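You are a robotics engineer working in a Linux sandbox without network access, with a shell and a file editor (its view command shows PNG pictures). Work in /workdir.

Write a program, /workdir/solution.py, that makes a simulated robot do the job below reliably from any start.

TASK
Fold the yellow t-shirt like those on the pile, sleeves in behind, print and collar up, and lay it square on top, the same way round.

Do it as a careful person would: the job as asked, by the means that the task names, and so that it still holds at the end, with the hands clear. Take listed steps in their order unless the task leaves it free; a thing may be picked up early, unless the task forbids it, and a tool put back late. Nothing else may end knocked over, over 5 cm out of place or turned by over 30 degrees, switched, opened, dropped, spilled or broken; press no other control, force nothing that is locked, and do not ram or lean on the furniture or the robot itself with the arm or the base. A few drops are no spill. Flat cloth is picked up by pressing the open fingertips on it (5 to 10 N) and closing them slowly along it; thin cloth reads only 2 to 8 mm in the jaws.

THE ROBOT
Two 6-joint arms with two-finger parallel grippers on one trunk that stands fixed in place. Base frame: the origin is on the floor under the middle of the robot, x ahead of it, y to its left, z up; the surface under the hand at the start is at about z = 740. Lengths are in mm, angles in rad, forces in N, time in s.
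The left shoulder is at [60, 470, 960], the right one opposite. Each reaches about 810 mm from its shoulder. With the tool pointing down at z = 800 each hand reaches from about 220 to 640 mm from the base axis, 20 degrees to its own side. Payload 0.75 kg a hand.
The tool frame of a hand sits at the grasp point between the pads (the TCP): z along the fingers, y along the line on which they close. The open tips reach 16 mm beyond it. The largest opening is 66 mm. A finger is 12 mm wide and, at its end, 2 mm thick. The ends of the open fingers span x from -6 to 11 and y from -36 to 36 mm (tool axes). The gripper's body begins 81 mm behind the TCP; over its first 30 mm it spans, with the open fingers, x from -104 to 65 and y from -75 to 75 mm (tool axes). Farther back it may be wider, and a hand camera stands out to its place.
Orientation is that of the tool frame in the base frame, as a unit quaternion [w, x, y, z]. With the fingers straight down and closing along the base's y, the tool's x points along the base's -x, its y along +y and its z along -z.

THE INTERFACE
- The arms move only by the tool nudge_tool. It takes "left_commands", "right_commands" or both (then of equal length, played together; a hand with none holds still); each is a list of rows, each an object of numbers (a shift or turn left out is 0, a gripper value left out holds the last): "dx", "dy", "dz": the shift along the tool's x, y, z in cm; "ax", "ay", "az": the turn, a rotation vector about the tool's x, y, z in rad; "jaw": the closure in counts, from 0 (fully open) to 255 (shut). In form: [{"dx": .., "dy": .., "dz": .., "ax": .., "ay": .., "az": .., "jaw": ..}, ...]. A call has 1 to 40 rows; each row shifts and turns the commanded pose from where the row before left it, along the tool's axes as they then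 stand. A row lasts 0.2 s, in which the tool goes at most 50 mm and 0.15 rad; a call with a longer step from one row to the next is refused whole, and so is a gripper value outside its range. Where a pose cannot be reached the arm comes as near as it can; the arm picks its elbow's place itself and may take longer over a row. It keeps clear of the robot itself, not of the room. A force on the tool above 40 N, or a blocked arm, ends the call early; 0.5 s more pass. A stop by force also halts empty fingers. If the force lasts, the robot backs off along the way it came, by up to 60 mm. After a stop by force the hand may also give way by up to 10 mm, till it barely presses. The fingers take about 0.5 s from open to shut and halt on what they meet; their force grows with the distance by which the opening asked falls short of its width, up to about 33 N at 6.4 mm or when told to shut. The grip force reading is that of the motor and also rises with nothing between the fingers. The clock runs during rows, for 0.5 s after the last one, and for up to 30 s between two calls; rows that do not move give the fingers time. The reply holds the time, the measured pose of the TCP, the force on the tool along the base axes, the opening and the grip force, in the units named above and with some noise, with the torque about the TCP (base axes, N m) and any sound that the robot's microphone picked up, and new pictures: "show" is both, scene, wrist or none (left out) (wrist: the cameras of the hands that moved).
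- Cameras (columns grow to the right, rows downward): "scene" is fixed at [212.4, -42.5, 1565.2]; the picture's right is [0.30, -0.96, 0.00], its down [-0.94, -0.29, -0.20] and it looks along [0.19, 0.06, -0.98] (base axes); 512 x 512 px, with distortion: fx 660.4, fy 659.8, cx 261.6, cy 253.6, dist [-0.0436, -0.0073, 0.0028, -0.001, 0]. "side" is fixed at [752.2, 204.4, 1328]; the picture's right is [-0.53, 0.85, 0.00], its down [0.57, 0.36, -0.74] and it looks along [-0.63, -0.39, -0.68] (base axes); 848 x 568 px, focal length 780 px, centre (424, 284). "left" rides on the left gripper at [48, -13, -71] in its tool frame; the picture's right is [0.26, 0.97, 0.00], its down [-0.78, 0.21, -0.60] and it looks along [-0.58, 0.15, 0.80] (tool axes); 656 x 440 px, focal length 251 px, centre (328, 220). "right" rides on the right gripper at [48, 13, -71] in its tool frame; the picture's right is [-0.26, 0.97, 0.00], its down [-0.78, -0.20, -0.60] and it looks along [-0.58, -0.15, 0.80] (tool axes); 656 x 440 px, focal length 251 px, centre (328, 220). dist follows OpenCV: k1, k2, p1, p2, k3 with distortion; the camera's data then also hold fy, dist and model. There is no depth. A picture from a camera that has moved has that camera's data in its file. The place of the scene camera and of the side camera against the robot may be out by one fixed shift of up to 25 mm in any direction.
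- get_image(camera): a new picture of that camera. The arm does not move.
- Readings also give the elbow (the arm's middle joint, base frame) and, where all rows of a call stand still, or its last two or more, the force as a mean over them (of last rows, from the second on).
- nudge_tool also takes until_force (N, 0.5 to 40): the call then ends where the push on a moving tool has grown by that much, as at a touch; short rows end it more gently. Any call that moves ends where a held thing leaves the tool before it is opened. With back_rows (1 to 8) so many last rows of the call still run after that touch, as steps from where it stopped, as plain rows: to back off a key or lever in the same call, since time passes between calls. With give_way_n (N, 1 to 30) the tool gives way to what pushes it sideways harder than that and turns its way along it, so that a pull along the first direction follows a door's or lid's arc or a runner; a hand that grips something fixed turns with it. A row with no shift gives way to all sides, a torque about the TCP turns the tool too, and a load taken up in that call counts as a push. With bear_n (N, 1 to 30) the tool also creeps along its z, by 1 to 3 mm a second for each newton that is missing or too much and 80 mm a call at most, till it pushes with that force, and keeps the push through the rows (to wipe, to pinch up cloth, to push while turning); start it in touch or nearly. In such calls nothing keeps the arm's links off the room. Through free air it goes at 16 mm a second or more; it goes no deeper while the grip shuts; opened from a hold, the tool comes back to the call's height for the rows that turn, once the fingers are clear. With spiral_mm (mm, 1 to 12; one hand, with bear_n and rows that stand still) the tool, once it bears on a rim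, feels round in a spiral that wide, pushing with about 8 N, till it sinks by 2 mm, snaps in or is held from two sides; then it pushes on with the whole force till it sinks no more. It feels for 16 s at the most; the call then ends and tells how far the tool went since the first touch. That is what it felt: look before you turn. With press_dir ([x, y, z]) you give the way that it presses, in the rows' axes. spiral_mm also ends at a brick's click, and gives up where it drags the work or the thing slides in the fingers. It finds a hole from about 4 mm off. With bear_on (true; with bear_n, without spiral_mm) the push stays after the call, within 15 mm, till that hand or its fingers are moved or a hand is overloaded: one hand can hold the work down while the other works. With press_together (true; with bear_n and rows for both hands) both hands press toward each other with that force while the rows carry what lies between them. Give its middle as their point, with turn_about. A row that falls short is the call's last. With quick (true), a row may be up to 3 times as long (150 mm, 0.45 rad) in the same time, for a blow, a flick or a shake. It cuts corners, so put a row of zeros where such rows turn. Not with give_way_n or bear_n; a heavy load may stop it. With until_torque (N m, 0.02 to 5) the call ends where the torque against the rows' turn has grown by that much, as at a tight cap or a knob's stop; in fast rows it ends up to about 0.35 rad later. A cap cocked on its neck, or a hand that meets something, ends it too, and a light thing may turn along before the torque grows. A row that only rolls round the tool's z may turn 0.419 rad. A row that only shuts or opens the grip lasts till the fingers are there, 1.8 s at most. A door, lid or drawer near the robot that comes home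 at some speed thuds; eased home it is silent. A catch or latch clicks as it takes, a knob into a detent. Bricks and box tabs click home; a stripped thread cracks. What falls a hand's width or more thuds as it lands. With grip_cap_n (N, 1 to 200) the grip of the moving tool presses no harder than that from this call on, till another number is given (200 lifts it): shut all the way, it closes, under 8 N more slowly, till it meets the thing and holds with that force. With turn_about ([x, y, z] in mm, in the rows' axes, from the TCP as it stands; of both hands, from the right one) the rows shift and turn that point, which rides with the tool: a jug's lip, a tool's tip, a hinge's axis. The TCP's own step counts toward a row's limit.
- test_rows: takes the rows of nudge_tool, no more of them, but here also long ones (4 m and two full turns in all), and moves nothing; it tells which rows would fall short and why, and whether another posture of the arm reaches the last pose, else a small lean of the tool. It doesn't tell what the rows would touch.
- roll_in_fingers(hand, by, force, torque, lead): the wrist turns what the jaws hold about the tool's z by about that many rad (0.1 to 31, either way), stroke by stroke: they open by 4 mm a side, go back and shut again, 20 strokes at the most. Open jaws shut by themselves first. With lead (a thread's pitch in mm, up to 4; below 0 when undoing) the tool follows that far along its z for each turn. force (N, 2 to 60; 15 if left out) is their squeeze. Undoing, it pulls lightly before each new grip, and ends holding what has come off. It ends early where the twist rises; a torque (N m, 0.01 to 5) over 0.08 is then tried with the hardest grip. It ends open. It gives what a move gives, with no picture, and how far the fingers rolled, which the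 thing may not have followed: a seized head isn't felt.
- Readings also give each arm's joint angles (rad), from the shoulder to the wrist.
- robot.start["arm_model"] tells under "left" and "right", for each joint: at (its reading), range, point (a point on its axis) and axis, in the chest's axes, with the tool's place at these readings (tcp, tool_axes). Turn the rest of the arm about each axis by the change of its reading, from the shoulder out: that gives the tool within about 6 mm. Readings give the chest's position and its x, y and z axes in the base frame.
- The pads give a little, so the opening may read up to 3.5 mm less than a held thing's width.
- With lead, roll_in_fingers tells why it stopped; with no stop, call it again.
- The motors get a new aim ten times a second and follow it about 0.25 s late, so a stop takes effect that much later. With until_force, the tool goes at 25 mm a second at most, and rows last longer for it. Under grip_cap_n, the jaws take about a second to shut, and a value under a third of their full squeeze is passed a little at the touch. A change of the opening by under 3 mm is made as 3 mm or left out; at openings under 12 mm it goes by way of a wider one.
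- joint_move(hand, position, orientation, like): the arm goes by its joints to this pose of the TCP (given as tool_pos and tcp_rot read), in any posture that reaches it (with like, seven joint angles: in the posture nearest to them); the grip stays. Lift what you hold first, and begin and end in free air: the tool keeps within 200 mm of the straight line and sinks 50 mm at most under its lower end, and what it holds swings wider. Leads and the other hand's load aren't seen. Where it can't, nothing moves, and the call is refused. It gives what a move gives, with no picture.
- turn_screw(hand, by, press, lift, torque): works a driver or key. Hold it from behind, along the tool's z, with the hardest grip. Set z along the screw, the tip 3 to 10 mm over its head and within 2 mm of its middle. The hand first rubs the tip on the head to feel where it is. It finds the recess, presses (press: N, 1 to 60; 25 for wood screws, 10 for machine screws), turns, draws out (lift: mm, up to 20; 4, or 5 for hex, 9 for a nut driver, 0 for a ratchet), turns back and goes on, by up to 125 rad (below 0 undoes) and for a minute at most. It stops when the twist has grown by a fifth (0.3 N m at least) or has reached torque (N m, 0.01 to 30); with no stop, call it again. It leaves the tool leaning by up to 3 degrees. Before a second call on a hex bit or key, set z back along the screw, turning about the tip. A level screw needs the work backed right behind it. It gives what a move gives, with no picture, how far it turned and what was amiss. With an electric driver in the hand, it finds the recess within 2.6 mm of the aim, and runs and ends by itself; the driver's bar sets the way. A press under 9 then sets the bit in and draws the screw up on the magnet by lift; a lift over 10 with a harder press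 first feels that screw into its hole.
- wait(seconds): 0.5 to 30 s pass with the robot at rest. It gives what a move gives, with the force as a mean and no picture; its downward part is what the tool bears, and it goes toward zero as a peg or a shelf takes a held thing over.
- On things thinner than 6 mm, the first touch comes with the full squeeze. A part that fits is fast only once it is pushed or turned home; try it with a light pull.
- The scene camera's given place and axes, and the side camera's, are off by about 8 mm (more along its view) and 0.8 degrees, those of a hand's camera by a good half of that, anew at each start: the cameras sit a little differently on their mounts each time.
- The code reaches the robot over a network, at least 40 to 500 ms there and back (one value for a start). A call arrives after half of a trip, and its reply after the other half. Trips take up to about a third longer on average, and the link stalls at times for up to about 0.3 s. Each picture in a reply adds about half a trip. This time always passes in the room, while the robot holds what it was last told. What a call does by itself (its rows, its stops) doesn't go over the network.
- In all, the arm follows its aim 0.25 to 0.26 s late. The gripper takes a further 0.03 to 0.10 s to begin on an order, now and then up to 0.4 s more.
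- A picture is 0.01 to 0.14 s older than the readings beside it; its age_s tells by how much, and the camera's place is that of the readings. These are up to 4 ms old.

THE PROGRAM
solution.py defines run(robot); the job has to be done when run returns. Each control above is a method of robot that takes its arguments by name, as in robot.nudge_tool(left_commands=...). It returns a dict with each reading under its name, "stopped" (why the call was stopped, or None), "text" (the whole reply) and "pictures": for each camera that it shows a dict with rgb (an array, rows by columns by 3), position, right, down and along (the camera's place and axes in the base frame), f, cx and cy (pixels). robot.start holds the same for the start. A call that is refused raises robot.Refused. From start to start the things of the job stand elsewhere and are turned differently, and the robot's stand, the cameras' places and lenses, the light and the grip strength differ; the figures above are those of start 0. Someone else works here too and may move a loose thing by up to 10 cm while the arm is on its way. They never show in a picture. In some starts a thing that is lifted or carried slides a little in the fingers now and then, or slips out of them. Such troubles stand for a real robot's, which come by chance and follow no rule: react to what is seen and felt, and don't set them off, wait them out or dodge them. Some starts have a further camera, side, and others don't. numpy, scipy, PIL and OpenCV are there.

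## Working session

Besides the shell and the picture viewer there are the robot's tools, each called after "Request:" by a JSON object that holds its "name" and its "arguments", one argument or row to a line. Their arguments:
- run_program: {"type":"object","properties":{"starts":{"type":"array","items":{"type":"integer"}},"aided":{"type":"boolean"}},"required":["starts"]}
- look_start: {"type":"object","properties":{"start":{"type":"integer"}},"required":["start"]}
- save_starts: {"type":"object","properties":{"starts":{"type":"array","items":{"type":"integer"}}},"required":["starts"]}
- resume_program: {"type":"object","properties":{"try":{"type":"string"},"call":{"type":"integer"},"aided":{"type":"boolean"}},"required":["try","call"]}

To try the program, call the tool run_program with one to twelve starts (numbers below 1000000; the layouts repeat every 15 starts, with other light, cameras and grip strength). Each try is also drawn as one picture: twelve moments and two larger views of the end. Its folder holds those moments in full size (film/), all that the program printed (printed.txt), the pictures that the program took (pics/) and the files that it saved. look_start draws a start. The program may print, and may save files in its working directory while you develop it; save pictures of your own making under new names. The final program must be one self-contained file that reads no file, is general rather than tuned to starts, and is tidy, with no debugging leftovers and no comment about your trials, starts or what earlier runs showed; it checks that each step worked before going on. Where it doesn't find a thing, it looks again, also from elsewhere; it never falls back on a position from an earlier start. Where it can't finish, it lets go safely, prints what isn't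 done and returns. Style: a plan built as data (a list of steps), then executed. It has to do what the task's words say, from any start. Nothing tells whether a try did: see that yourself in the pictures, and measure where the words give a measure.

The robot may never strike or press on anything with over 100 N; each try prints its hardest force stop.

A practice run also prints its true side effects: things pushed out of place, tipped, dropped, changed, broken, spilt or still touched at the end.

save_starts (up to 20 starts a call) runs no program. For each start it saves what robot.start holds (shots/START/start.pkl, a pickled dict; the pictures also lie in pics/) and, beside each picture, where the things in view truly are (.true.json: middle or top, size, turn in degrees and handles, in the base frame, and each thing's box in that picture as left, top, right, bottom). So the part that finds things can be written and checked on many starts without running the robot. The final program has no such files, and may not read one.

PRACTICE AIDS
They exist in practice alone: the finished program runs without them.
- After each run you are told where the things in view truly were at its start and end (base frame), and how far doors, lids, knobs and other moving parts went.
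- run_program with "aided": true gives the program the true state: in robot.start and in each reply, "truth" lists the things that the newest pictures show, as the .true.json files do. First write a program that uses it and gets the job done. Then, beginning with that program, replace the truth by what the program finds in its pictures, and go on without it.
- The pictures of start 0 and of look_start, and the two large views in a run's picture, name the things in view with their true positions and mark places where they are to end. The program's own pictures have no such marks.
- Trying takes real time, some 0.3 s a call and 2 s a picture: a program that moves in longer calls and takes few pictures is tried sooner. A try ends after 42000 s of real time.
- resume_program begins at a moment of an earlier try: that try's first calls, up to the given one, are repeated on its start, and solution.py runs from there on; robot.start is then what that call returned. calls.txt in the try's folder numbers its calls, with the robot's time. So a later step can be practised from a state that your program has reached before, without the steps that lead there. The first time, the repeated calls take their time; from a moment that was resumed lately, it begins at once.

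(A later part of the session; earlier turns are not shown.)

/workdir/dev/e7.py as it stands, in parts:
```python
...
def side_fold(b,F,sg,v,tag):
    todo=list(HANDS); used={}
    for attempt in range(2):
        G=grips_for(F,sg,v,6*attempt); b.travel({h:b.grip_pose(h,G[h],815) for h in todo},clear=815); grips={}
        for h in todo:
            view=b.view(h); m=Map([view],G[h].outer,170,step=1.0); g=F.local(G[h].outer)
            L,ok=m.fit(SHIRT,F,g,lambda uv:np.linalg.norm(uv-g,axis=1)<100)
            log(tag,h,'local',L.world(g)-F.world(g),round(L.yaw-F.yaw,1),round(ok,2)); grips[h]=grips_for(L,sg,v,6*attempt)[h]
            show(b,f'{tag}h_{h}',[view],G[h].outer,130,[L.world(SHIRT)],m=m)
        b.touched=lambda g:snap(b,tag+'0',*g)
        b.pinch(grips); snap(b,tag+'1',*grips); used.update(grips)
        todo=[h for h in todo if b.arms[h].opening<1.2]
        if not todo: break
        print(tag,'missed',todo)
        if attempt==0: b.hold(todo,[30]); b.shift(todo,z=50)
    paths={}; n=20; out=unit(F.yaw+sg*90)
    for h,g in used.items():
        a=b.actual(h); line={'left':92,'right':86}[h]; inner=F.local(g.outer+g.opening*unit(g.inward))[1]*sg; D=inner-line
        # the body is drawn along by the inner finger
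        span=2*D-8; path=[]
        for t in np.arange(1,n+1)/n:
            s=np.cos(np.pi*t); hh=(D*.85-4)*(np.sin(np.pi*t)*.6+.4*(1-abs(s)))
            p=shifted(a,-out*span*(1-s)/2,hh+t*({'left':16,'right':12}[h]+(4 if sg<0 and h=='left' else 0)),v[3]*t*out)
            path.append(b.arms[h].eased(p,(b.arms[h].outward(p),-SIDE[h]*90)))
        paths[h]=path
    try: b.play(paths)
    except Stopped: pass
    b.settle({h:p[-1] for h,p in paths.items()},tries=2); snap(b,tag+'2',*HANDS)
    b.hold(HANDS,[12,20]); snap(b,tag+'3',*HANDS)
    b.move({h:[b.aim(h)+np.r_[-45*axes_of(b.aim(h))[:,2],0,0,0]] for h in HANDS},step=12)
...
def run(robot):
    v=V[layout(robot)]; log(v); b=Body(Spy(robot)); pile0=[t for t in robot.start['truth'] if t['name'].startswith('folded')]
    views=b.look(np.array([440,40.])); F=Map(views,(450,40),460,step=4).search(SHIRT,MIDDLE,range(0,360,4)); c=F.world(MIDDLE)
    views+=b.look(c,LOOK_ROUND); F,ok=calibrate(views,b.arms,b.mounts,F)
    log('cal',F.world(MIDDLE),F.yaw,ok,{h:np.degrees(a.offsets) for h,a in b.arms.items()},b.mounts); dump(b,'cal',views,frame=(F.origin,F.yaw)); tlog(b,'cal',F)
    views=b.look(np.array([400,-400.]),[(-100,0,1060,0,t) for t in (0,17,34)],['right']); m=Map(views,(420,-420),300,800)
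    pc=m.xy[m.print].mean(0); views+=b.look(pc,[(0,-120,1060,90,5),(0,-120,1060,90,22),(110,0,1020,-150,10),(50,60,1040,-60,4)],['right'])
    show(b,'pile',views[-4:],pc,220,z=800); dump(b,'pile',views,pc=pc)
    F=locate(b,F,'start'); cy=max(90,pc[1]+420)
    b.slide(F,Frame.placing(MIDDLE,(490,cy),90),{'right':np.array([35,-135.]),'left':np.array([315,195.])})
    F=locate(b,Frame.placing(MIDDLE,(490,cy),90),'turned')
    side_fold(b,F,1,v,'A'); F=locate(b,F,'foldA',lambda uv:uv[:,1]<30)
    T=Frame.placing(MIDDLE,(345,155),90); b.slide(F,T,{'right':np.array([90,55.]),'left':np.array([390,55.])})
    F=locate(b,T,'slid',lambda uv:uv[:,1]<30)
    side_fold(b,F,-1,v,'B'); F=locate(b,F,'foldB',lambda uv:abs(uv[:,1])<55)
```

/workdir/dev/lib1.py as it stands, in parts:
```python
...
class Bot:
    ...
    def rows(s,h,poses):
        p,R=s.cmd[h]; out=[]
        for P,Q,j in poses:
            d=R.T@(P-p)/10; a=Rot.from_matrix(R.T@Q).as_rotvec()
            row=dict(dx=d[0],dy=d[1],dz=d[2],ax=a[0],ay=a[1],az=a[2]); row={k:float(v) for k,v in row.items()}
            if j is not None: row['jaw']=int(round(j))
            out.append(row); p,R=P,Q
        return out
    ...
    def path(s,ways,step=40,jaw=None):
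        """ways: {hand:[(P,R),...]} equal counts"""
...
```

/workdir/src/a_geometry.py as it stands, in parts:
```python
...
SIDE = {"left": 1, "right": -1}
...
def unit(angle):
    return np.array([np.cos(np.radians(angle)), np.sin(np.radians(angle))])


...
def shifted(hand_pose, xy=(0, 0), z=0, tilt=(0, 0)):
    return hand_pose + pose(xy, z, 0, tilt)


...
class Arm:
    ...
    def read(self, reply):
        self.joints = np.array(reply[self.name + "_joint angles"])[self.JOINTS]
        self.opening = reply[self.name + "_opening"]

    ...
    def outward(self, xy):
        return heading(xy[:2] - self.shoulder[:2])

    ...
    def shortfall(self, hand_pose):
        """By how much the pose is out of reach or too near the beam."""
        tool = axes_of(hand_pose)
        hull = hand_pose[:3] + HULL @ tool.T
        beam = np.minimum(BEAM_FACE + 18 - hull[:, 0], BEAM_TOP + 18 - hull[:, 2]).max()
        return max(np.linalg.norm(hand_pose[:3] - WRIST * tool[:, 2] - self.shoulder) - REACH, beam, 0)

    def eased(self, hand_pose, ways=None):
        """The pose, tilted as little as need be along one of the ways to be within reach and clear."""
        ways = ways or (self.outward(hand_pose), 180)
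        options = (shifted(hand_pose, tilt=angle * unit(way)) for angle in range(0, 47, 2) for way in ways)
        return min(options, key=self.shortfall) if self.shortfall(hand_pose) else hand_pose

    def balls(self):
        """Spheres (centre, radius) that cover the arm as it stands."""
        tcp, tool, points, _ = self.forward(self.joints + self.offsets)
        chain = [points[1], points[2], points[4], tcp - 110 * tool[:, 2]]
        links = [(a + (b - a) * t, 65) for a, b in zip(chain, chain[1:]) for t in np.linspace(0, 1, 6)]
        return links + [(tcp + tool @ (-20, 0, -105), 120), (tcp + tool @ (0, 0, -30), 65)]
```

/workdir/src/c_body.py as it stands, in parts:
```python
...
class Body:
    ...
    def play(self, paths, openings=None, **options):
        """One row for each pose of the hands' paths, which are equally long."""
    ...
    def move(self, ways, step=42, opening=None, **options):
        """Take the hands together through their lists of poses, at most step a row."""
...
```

```bash
cd /workdir && python3 - <<'E'
import re
s=open('src/a_geometry.py').read()
old=s[s.index("    def eased(self"):s.index("    def balls(self)")]
new='''    def eased(self, hand_pose, ways=None):
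        """The pose, tilted as little as need be along one of the ways to be within reach and clear."""
        if not self.shortfall(hand_pose):
            return hand_pose
        options = [(angle, shifted(hand_pose, tilt=angle * unit(way)))
                   for angle in range(0, 47, 2) for way in ways or (self.outward(hand_pose), 180)]
        return min(options, key=lambda option: 0.6 * option[0] + self.shortfall(option[1]))[1]

    def eased_path(self, path, ways=None):
        """The same for a path, with the added tilt spread over its rows."""
        added = np.array([self.eased(hand_pose, ways) - hand_pose for hand_pose in path])
        padded = np.pad(added, ((2, 2), (0, 0)), mode="edge")
        return list(np.array(path) + sum(padded[k:k + len(path)] for k in range(5)) / 5)

'''
s=s.replace(old,new); open('src/a_geometry.py','w').write(s)
s=open('dev/e7.py').read()
s=s.replace("""            path.append(b.arms[h].eased(p,(b.arms[h].outward(p),-SIDE[h]*90)))
        paths[h]=path""","""            path.append(p)
        paths[h]=b.arms[h].eased_path(path)""").replace("(345,155)","(335,165)").replace("try: b.play(paths)","try: b.move(paths,step=48)")
open('dev/e7.py','w').write(s)
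E
cat > mk.sh <<'E'
#!/bin/sh
cd /workdir && cat src/a_geometry.py src/b_vision.py src/c_body.py dev/harness.py "$@" > solution.py
E
chmod +x mk.sh; ./mk.sh dev/e7.py; time NW=6 python3 dev/fake.py 5 10 6 3 14
```

```text
5 time 162 warnings 6
    ('left', 'short', 11, ((510.0), (170.0), (810.0), (-60.0), (-20.0), (-10.0)))
    ('left', 'short', 8, ((500.0), (170.0), (800.0), (-60.0), (-20.0), (-10.0)))
    ('right', 'short', 11, ((460.0), (-120.0), (790.0), (140.0), (-20.0), (0.0)))
    ('right', 'short', 15, ((460.0), (-130.0), (800.0), (140.0), (-20.0), (0.0)))
    ('right', 'short', 7, ((460.0), (-130.0), (830.0), (140.0), (-20.0), (10.0)))
    ('right', 'short', 8, ((450.0), (-120.0), (780.0), (140.0), (-20.0), (0.0)))
10 time 162 warnings 7
    ('left', 'short', 10, ((260.0), (210.0), (750.0), (-60.0), (0.0), (0.0)))
    ('left', 'short', 10, ((260.0), (210.0), (790.0), (-60.0), (0.0), (0.0)))
    ('left', 'short', 6, ((570.0), (250.0), (810.0), (60.0), (-0.0), (0.0)))
    ('left', 'short', 9, ((260.0), (210.0), (760.0), (-60.0), (0.0), (0.0)))
    ('left', 'short', 9, ((260.0), (210.0), (770.0), (-60.0), (0.0), (0.0)))
    ('right', 'short', 6, ((460.0), (-90.0), (800.0), (140.0), (-10.0), (0.0)))
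6 time 162 warnings 11
    ('left', 'short', 10, ((520.0), (180.0), (810.0), (-60.0), (-10.0), (-0.0)))
    ('left', 'short', 12, ((250.0), (180.0), (750.0), (-60.0), (0.0), (0.0)))
    ('left', 'short', 12, ((250.0), (180.0), (760.0), (-60.0), (0.0), (0.0)))
    ('left', 'short', 12, ((250.0), (180.0), (770.0), (-60.0), (0.0), (0.0)))
    ('left', 'short', 12, ((250.0), (180.0), (790.0), (-60.0), (0.0), (0.0)))
    ('left', 'short', 7, ((250.0), (180.0), (760.0), (-60.0), (0.0), (0.0)))
3 time 161 warnings 0
14 time 162 warnings 12
    ('left', 'short', 12, ((250.0), (200.0), (750.0), (-60.0), (0.0), (0.0)))
    ('left', 'short', 12, ((250.0), (200.0), (760.0), (-60.0), (0.0), (0.0)))
    ('left', 'short', 12, ((250.0), (200.0), (770.0), (-60.0), (0.0), (0.0)))
    ('left', 'short', 12, ((250.0), (200.0), (790.0), (-60.0), (0.0), (0.0)))
    ('left', 'short', 13, ((520.0), (200.0), (800.0), (-60.0), (-20.0), (-0.0)))
    ('left', 'short', 17, ((520.0), (210.0), (810.0), (-60.0), (-20.0), (-0.0)))
real	1m27.266s
user	2m20.336s
sys	0m6.485s
```

```bash
cd /workdir && sed -i 's/(490,cy)/(497,cy)/g' dev/e7.py && ./mk.sh dev/e7.py
```

```text
(no output)
```

Request:
{"name": "run_program", "arguments": {
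  "starts": [0,1,2,3,4,5,6,8,9,10,11,14],
  "aided": true
}}

```text
start 0: the program ran to its end; ended at 263 s after 204 calls; force stops 0; side effects: none; picture: runs/008_start0/film.png
truly, at the start (base frame, mm): yellow t-shirt middle [450.0, 47.0, 742.0], its own corners (two of the hem, then the upper outer ends) [[217.0, -118.0, 742.0], [220.0, 215.0, 742.0], [567.0, 298.0, 743.0], [563.0, -207.0, 743.0]], the middle of its top edge [653.0, 45.0, 742.0], 100% lying open; folded yellow t-shirt middle [393.0, -441.0, 792.0], turned -79.0 degrees; folded yellow t-shirt middle [405.0, -435.0, 771.0], turned -78.0 degrees; folded yellow t-shirt middle [398.0, -431.0, 750.0], turned -81.0 degrees
truly, at the end (base frame, mm): yellow t-shirt middle [345.0, 159.0, 749.0], its own corners (two of the hem, then the upper outer ends) [[414.0, -47.0, 756.0], [289.0, -45.0, 748.0], [311.0, 243.0, 754.0], [381.0, 237.0, 773.0]], the middle of its top edge [347.0, 360.0, 742.0], 49% lying open; folded yellow t-shirt middle [393.0, -441.0, 792.0], turned -79.0 degrees

start 1: the program ran to its end; ended at 249 s after 221 calls; force stops 0; side effects: none; picture: runs/008_start1/film.png
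truly, at the start (base frame, mm): yellow t-shirt middle [427.0, -38.0, 742.0], its own corners (two of the hem, then the upper outer ends) [[200.0, -210.0, 742.0], [192.0, 123.0, 742.0], [536.0, 217.0, 743.0], [548.0, -288.0, 743.0]], the middle of its top edge [630.0, -33.0, 742.0], 100% lying open; folded yellow t-shirt middle [373.0, -454.0, 792.0], turned -113.0 degrees; folded yellow t-shirt middle [380.0, -459.0, 771.0], turned -112.0 degrees; folded yellow t-shirt middle [376.0, -449.0, 750.0], turned -114.0 degrees
truly, at the end (base frame, mm): yellow t-shirt middle [353.0, 163.0, 748.0], its own corners (two of the hem, then the upper outer ends) [[498.0, -12.0, 742.0], [300.0, -59.0, 765.0], [324.0, 278.0, 760.0], [376.0, 265.0, 767.0]], the middle of its top edge [342.0, 362.0, 742.0], 54% lying open; folded yellow t-shirt middle [373.0, -454.0, 792.0], turned -113.0 degrees
B missed ['right']
B missed ['right']

start 2: the program crashed; ended at 159 s after 117 calls; force stops 0; side effects: lab tee is still touched; picture: runs/008_start2/film.png
truly, at the start (base frame, mm): yellow t-shirt middle [441.0, -34.0, 742.0], its own corners (two of the hem, then the upper outer ends) [[199.0, -184.0, 742.0], [221.0, 148.0, 742.0], [573.0, 210.0, 743.0], [538.0, -293.0, 743.0]], the middle of its top edge [643.0, -47.0, 742.0], 100% lying open; folded yellow t-shirt middle [368.0, -488.0, 792.0], turned -88.0 degrees; folded yellow t-shirt middle [380.0, -488.0, 771.0], turned -87.0 degrees; folded yellow t-shirt middle [373.0, -484.0, 750.0], turned -89.0 degrees
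truly, at the end (base frame, mm): yellow t-shirt middle [491.0, 96.0, 742.0], its own corners (two of the hem, then the upper outer ends) [[650.0, -140.0, 742.0], [331.0, -127.0, 742.0], [245.0, 217.0, 748.0], [745.0, 205.0, 742.0]], the middle of its top edge [494.0, 297.0, 742.0], 100% lying open; folded yellow t-shirt middle [373.0, -484.0, 750.0], turned -89.0 degrees; folded yellow t-shirt middle [380.0, -488.0, 771.0], turned -87.0 degrees; folded yellow t-shirt middle [368.0, -488.0, 792.0], turned -88.0 degrees
!! ['side_fold', 'pinch', 'hold'] stopped in row 4 (right hand): the held thing left the tool; the commanded pose is now the
Traceback (most recent call last):
  File "solution.py", line 678, in run
    side_fold(b,F,1,v,'A'); F=locate(b,F,'foldA',lambda uv:uv[:,1]<30)
    ~~~~~~~~~^^^^^^^^^^^^^
  File "solution.py", line 643, in side_fold
    b.pinch(grips); snap(b,tag+'1',*grips); used.update(grips)
    ~~~~~~~^^^^^^^
  File "solution.py", line 564, in pinch
    self.hold(grips, [None] * 2 + list(np.arange(opening - 6, 9, -6)) + [0, 0], bear_n=7)
    ~~~~~~~~~^^^^^^^^^^^^^^^^^^^^^^^^^^^^^^^^^^^^^^^^^^^^^^^^^^^^^^^^^^^^^^^^^^^^^^^^^^^^
  File "solution.py", line 482, in hold
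    self.play({hand: [self.aim(hand)] * len(openings) for hand in hands}, openings, **options)
    ~~~~~~~~~^^^^^^^^^^^^^^^^^^^^^^^^^^^^^^^^^^^^^^^^^^^^^^^^^^^^^^^^^^^^^^^^^^^^^^^^^^^^^^^^^
  File "solution.py", line 590, in play
    try: _play(self,paths,openings,**o)
         ~~~~~^^^^^^^^^^^^^^^^^^^^^^^^^
  File "solution.py", line 464, in play
    raise Stopped(reply["stopped"])
<run_path>.Stopped: stopped in row 4 (right hand): the held thing left the tool; the commanded pose is now the measured one

start 3: the program ran to its end; ended at 249 s after 206 calls; force stops 0; side effects: none; picture: runs/008_start3/film.png
truly, at the start (base frame, mm): yellow t-shirt middle [462.0, 154.0, 742.0], its own corners (two of the hem, then the upper outer ends) [[279.0, -65.0, 742.0], [196.0, 257.0, 742.0], [510.0, 426.0, 743.0], [636.0, -62.0, 743.0]], the middle of its top edge [658.0, 204.0, 742.0], 100% lying open; folded yellow t-shirt middle [412.0, -341.0, 792.0], turned -100.0 degrees; folded yellow t-shirt middle [421.0, -351.0, 771.0], turned -99.0 degrees; folded yellow t-shirt middle [416.0, -345.0, 750.0], turned -101.0 degrees
truly, at the end (base frame, mm): yellow t-shirt middle [341.0, 160.0, 748.0], its own corners (two of the hem, then the upper outer ends) [[413.0, -55.0, 768.0], [330.0, -60.0, 757.0], [327.0, 263.0, 754.0], [341.0, 276.0, 771.0]], the middle of its top edge [337.0, 358.0, 742.0], 51% lying open; folded yellow t-shirt middle [412.0, -341.0, 792.0], turned -100.0 degrees; folded yellow t-shirt middle [421.0, -351.0, 771.0], turned -99.0 degrees; folded yellow t-shirt middle [416.0, -345.0, 750.0], turned -101.0 degrees

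start 4: the program ran to its end; ended at 289 s after 206 calls; force stops 0; side effects: none; picture: runs/008_start4/film.png
truly, at the start (base frame, mm): yellow t-shirt middle [470.0, 106.0, 742.0], its own corners (two of the hem, then the upper outer ends) [[233.0, -53.0, 742.0], [244.0, 280.0, 742.0], [593.0, 354.0, 743.0], [576.0, -150.0, 743.0]], the middle of its top edge [673.0, 99.0, 742.0], 100% lying open; folded yellow t-shirt middle [351.0, -304.0, 792.0], turned -88.0 degrees; folded yellow t-shirt middle [364.0, -303.0, 771.0], turned -87.0 degrees; folded yellow t-shirt middle [357.0, -300.0, 750.0], turned -89.0 degrees
truly, at the end (base frame, mm): yellow t-shirt middle [348.0, 159.0, 748.0], its own corners (two of the hem, then the upper outer ends) [[383.0, -44.0, 754.0], [319.0, -66.0, 767.0], [324.0, 277.0, 753.0], [366.0, 259.0, 789.0]], the middle of its top edge [334.0, 359.0, 742.0], 51% lying open; folded yellow t-shirt middle [351.0, -304.0, 792.0], turned -88.0 degrees; folded yellow t-shirt middle [364.0, -303.0, 771.0], turned -87.0 degrees; folded yellow t-shirt middle [357.0, -300.0, 750.0], turned -89.0 degrees

start 5: the program crashed; ended at 109 s after 85 calls; force stops 0; side effects: none; picture: runs/008_start5/film.png
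truly, at the start (base frame, mm): yellow t-shirt middle [414.0, -38.0, 742.0], its own corners (two of the hem, then the upper outer ends) [[180.0, -201.0, 742.0], [185.0, 132.0, 742.0], [533.0, 212.0, 743.0], [525.0, -292.0, 743.0]], the middle of its top edge [617.0, -42.0, 742.0], 100% lying open; folded yellow t-shirt middle [323.0, -476.0, 792.0], turned -89.0 degrees; folded yellow t-shirt middle [336.0, -476.0, 771.0], turned -88.0 degrees; folded yellow t-shirt middle [328.0, -472.0, 750.0], turned -90.0 degrees
truly, at the end (base frame, mm): yellow t-shirt middle [414.0, -38.0, 742.0], its own corners (two of the hem, then the upper outer ends) [[180.0, -201.0, 742.0], [185.0, 132.0, 742.0], [533.0, 212.0, 743.0], [525.0, -292.0, 743.0]], the middle of its top edge [617.0, -42.0, 742.0], 100% lying open; folded yellow t-shirt middle [328.0, -472.0, 750.0], turned -90.0 degrees; folded yellow t-shirt middle [323.0, -476.0, 792.0], turned -89.0 degrees; folded yellow t-shirt middle [336.0, -476.0, 771.0], turned -88.0 degrees
!! ['_run_code', '<module>', 'slide'] a move was refused (row 7 steps farther than a row can; nothing moved)
Traceback (most recent call last):
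  File "solution.py", line 676, in run
    b.slide(F,Frame.placing(MIDDLE,(497,cy),90),{'right':np.array([35,-135.]),'left':np.array([315,195.])})
    ~~~~~~~^^^^^^^^^^^^^^^^^^^^^^^^^^^^^^^^^^^^^^^^^^^^^^^^^^^^^^^^^^^^^^^^^^^^^^^^^^^^^^^^^^^^^^^^^^^^^^^^
  File "solution.py", line 545, in slide
    self.play({hand: path[:1] * 5 + path + path[-1:] * 2 for hand, path in paths.items()}, bear_n=5)
    ~~~~~~~~~^^^^^^^^^^^^^^^^^^^^^^^^^^^^^^^^^^^^^^^^^^^^^^^^^^^^^^^^^^^^^^^^^^^^^^^^^^^^^^^^^^^^^^^
  File "solution.py", line 590, in play
    try: _play(self,paths,openings,**o)
         ~~~~~^^^^^^^^^^^^^^^^^^^^^^^^^
  File "solution.py", line 459, in play
    raise Trouble(f"a move was refused ({refusal})") from None
<run_path>.Trouble: a move was refused (row 7 steps farther than a row can; nothing moved)

start 6: the program ran to its end; ended at 225 s after 205 calls; force stops 0; side effects: none; picture: runs/008_start6/film.png
truly, at the start (base frame, mm): yellow t-shirt middle [427.0, -68.0, 742.0], its own corners (two of the hem, then the upper outer ends) [[196.0, -235.0, 742.0], [195.0, 98.0, 742.0], [542.0, 184.0, 743.0], [542.0, -320.0, 743.0]], the middle of its top edge [630.0, -68.0, 742.0], 100% lying open; folded yellow t-shirt middle [437.0, -528.0, 792.0], turned -115.0 degrees; folded yellow t-shirt middle [443.0, -531.0, 771.0], turned -114.0 degrees; folded yellow t-shirt middle [440.0, -522.0, 750.0], turned -117.0 degrees
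truly, at the end (base frame, mm): yellow t-shirt middle [345.0, 171.0, 747.0], its own corners (two of the hem, then the upper outer ends) [[405.0, -42.0, 750.0], [316.0, -53.0, 754.0], [390.0, 276.0, 755.0], [308.0, 282.0, 775.0]], the middle of its top edge [330.0, 370.0, 742.0], 55% lying open

start 8: the program ran to its end; ended at 278 s after 218 calls; force stops 0; side effects: none; picture: runs/008_start8/film.png
truly, at the start (base frame, mm): yellow t-shirt middle [439.0, 106.0, 742.0], its own corners (two of the hem, then the upper outer ends) [[205.0, -57.0, 742.0], [211.0, 276.0, 742.0], [559.0, 356.0, 743.0], [549.0, -149.0, 743.0]], the middle of its top edge [642.0, 102.0, 742.0], 100% lying open; folded yellow t-shirt middle [465.0, -332.0, 792.0], turned -69.0 degrees; folded yellow t-shirt middle [476.0, -333.0, 771.0], turned -68.0 degrees; folded yellow t-shirt middle [469.0, -328.0, 750.0], turned -70.0 degrees
truly, at the end (base frame, mm): yellow t-shirt middle [352.0, 149.0, 748.0], its own corners (two of the hem, then the upper outer ends) [[417.0, -84.0, 752.0], [299.0, -64.0, 753.0], [364.0, 270.0, 760.0], [378.0, 237.0, 772.0]], the middle of its top edge [370.0, 347.0, 742.0], 55% lying open; folded yellow t-shirt middle [465.0, -332.0, 792.0], turned -69.0 degrees; folded yellow t-shirt middle [476.0, -333.0, 771.0], turned -68.0 degrees; folded yellow t-shirt middle [469.0, -328.0, 750.0], turned -70.0 degrees
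A missed ['right']

start 9: the program ran to its end; ended at 234 s after 206 calls; force stops 0; side effects: none; picture: runs/008_start9/film.png
truly, at the start (base frame, mm): yellow t-shirt middle [429.0, 23.0, 742.0], its own corners (two of the hem, then the upper outer ends) [[181.0, -117.0, 742.0], [217.0, 214.0, 742.0], [569.0, 261.0, 742.0], [515.0, -240.0, 743.0]], the middle of its top edge [631.0, 1.0, 742.0], 100% lying open; folded yellow t-shirt middle [339.0, -400.0, 792.0], turned -69.0 degrees; folded yellow t-shirt middle [350.0, -401.0, 771.0], turned -68.0 degrees; folded yellow t-shirt middle [342.0, -396.0, 750.0], turned -70.0 degrees
truly, at the end (base frame, mm): yellow t-shirt middle [351.0, 156.0, 747.0], its own corners (two of the hem, then the upper outer ends) [[402.0, -55.0, 758.0], [322.0, -67.0, 757.0], [356.0, 244.0, 756.0], [314.0, 264.0, 766.0]], the middle of its top edge [343.0, 357.0, 742.0], 54% lying open; folded yellow t-shirt middle [339.0, -400.0, 792.0], turned -69.0 degrees; folded yellow t-shirt middle [350.0, -401.0, 771.0], turned -68.0 degrees; folded yellow t-shirt middle [342.0, -396.0, 750.0], turned -70.0 degrees

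start 10: the program ran to its end; ended at 303 s after 205 calls; force stops 0; side effects: none; picture: runs/008_start10/film.png
truly, at the start (base frame, mm): yellow t-shirt middle [447.0, 139.0, 742.0], its own corners (two of the hem, then the upper outer ends) [[228.0, -43.0, 742.0], [204.0, 289.0, 742.0], [544.0, 399.0, 743.0], [580.0, -104.0, 743.0]], the middle of its top edge [649.0, 154.0, 742.0], 100% lying open; folded yellow t-shirt middle [399.0, -294.0, 792.0], turned -95.0 degrees; folded yellow t-shirt middle [409.0, -300.0, 771.0], turned -94.0 degrees; folded yellow t-shirt middle [403.0, -296.0, 750.0], turned -96.0 degrees
truly, at the end (base frame, mm): yellow t-shirt middle [338.0, 177.0, 748.0], its own corners (two of the hem, then the upper outer ends) [[389.0, -43.0, 757.0], [289.0, -38.0, 756.0], [367.0, 270.0, 755.0], [316.0, 280.0, 776.0]], the middle of its top edge [335.0, 379.0, 742.0], 53% lying open; folded yellow t-shirt middle [399.0, -294.0, 792.0], turned -95.0 degrees; folded yellow t-shirt middle [409.0, -300.0, 771.0], turned -94.0 degrees; folded yellow t-shirt middle [403.0, -296.0, 750.0], turned -96.0 degrees

start 11: the program ran to its end; ended at 263 s after 204 calls; force stops 0; side effects: none; picture: runs/008_start11/film.png
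truly, at the start (base frame, mm): yellow t-shirt middle [459.0, 93.0, 742.0], its own corners (two of the hem, then the upper outer ends) [[229.0, -75.0, 742.0], [227.0, 258.0, 742.0], [572.0, 346.0, 743.0], [576.0, -159.0, 743.0]], the middle of its top edge [662.0, 94.0, 742.0], 100% lying open; folded yellow t-shirt middle [421.0, -396.0, 792.0], turned -105.0 degrees; folded yellow t-shirt middle [430.0, -405.0, 771.0], turned -103.0 degrees; folded yellow t-shirt middle [425.0, -396.0, 750.0], turned -106.0 degrees
truly, at the end (base frame, mm): yellow t-shirt middle [342.0, 160.0, 748.0], its own corners (two of the hem, then the upper outer ends) [[409.0, -59.0, 758.0], [273.0, -44.0, 758.0], [396.0, 271.0, 750.0], [289.0, 264.0, 761.0]], the middle of its top edge [342.0, 359.0, 742.0], 48% lying open; folded yellow t-shirt middle [421.0, -396.0, 792.0], turned -105.0 degrees; folded yellow t-shirt middle [430.0, -405.0, 771.0], turned -103.0 degrees

start 14: the program ran to its end; ended at 212 s after 205 calls; force stops 0; side effects: none; picture: runs/008_start14/film.png
truly, at the start (base frame, mm): yellow t-shirt middle [462.0, 153.0, 742.0], its own corners (two of the hem, then the upper outer ends) [[276.0, -63.0, 742.0], [198.0, 261.0, 742.0], [515.0, 426.0, 743.0], [633.0, -65.0, 743.0]], the middle of its top edge [659.0, 201.0, 742.0], 100% lying open; folded yellow t-shirt middle [462.0, -299.0, 792.0], turned -97.0 degrees; folded yellow t-shirt middle [471.0, -307.0, 771.0], turned -96.0 degrees; folded yellow t-shirt middle [466.0, -303.0, 750.0], turned -99.0 degrees
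truly, at the end (base frame, mm): yellow t-shirt middle [350.0, 164.0, 748.0], its own corners (two of the hem, then the upper outer ends) [[392.0, -49.0, 761.0], [339.0, -51.0, 750.0], [371.0, 252.0, 760.0], [338.0, 263.0, 778.0]], the middle of its top edge [343.0, 363.0, 742.0], 50% lying open; folded yellow t-shirt middle [462.0, -299.0, 792.0], turned -97.0 degrees; folded yellow t-shirt middle [471.0, -307.0, 771.0], turned -96.0 degrees; folded yellow t-shirt middle [466.0, -303.0, 750.0], turned -99.0 degrees
```

```bash
cd /workdir && ls runs/008_start0 && cat dev/mont.py && python3 dev/mont.py 4 480 $(for s in 0 1 3 4 6 8 9 10 11 14; do ls runs/008_start$s/s*_foldA.jpg; done)
```

```text
cal.pkl
calls.txt
film
film.png
foldA.pkl
foldB.pkl
log.txt
pics
pile.pkl
printed.txt
s01_pile.jpg
s02_start.jpg
s03_turned.jpg
s04_Ah_left.jpg
s05_Ah_right.jpg
s06_A0_left.jpg
s07_A0_right.jpg
s08_A1_left.jpg
s09_A1_right.jpg
s10_A2_left.jpg
s11_A2_right.jpg
s12_A3_left.jpg
s13_A3_right.jpg
s14_foldA.jpg
s15_slid.jpg
s16_Bh_left.jpg
s17_Bh_right.jpg
s18_B0_left.jpg
s19_B0_right.jpg
s20_B1_left.jpg
s21_B1_right.jpg
s22_B2_left.jpg
s23_B2_right.jpg
s24_B3_left.jpg
s25_B3_right.jpg
s26_foldB.jpg
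slid.pkl
solution.py
start.pkl
turned.pkl
import sys, cv2, numpy as np, glob, os
def mont(files,out,n=3,w=640,asp=None):
    ims=[]; src=[cv2.imread(f) for f in files]
    h=int(w*(asp or np.median([i.shape[0]/i.shape[1] for i in src])))
    for f,im in zip(files,src):
        s=min(w/im.shape[1],h/im.shape[0])
        im=cv2.resize(im,None,fx=s,fy=s,interpolation=cv2.INTER_AREA); c=np.zeros((h,w,3),np.uint8); c[:im.shape[0],:im.shape[1]]=im[:h,:w]
        st=[p for p in f.split('/') if 'start' in p]
        cv2.putText(c,(st[0].split('start')[-1]+':' if st else '')+os.path.basename(f)[:-4],(4,16),0,0.5,(255,255,255),1); ims.append(c)
    while len(ims)%n: ims.append(ims[0]*0)
    cv2.imwrite(out,np.vstack([np.hstack(ims[k:k+n]) for k in range(0,len(ims),n)]))
if __name__=='__main__':
    n=int(sys.argv[1]); w=int(sys.argv[2]); mont(sys.argv[3:],'/workdir/tmp/m.png',n,w)
```

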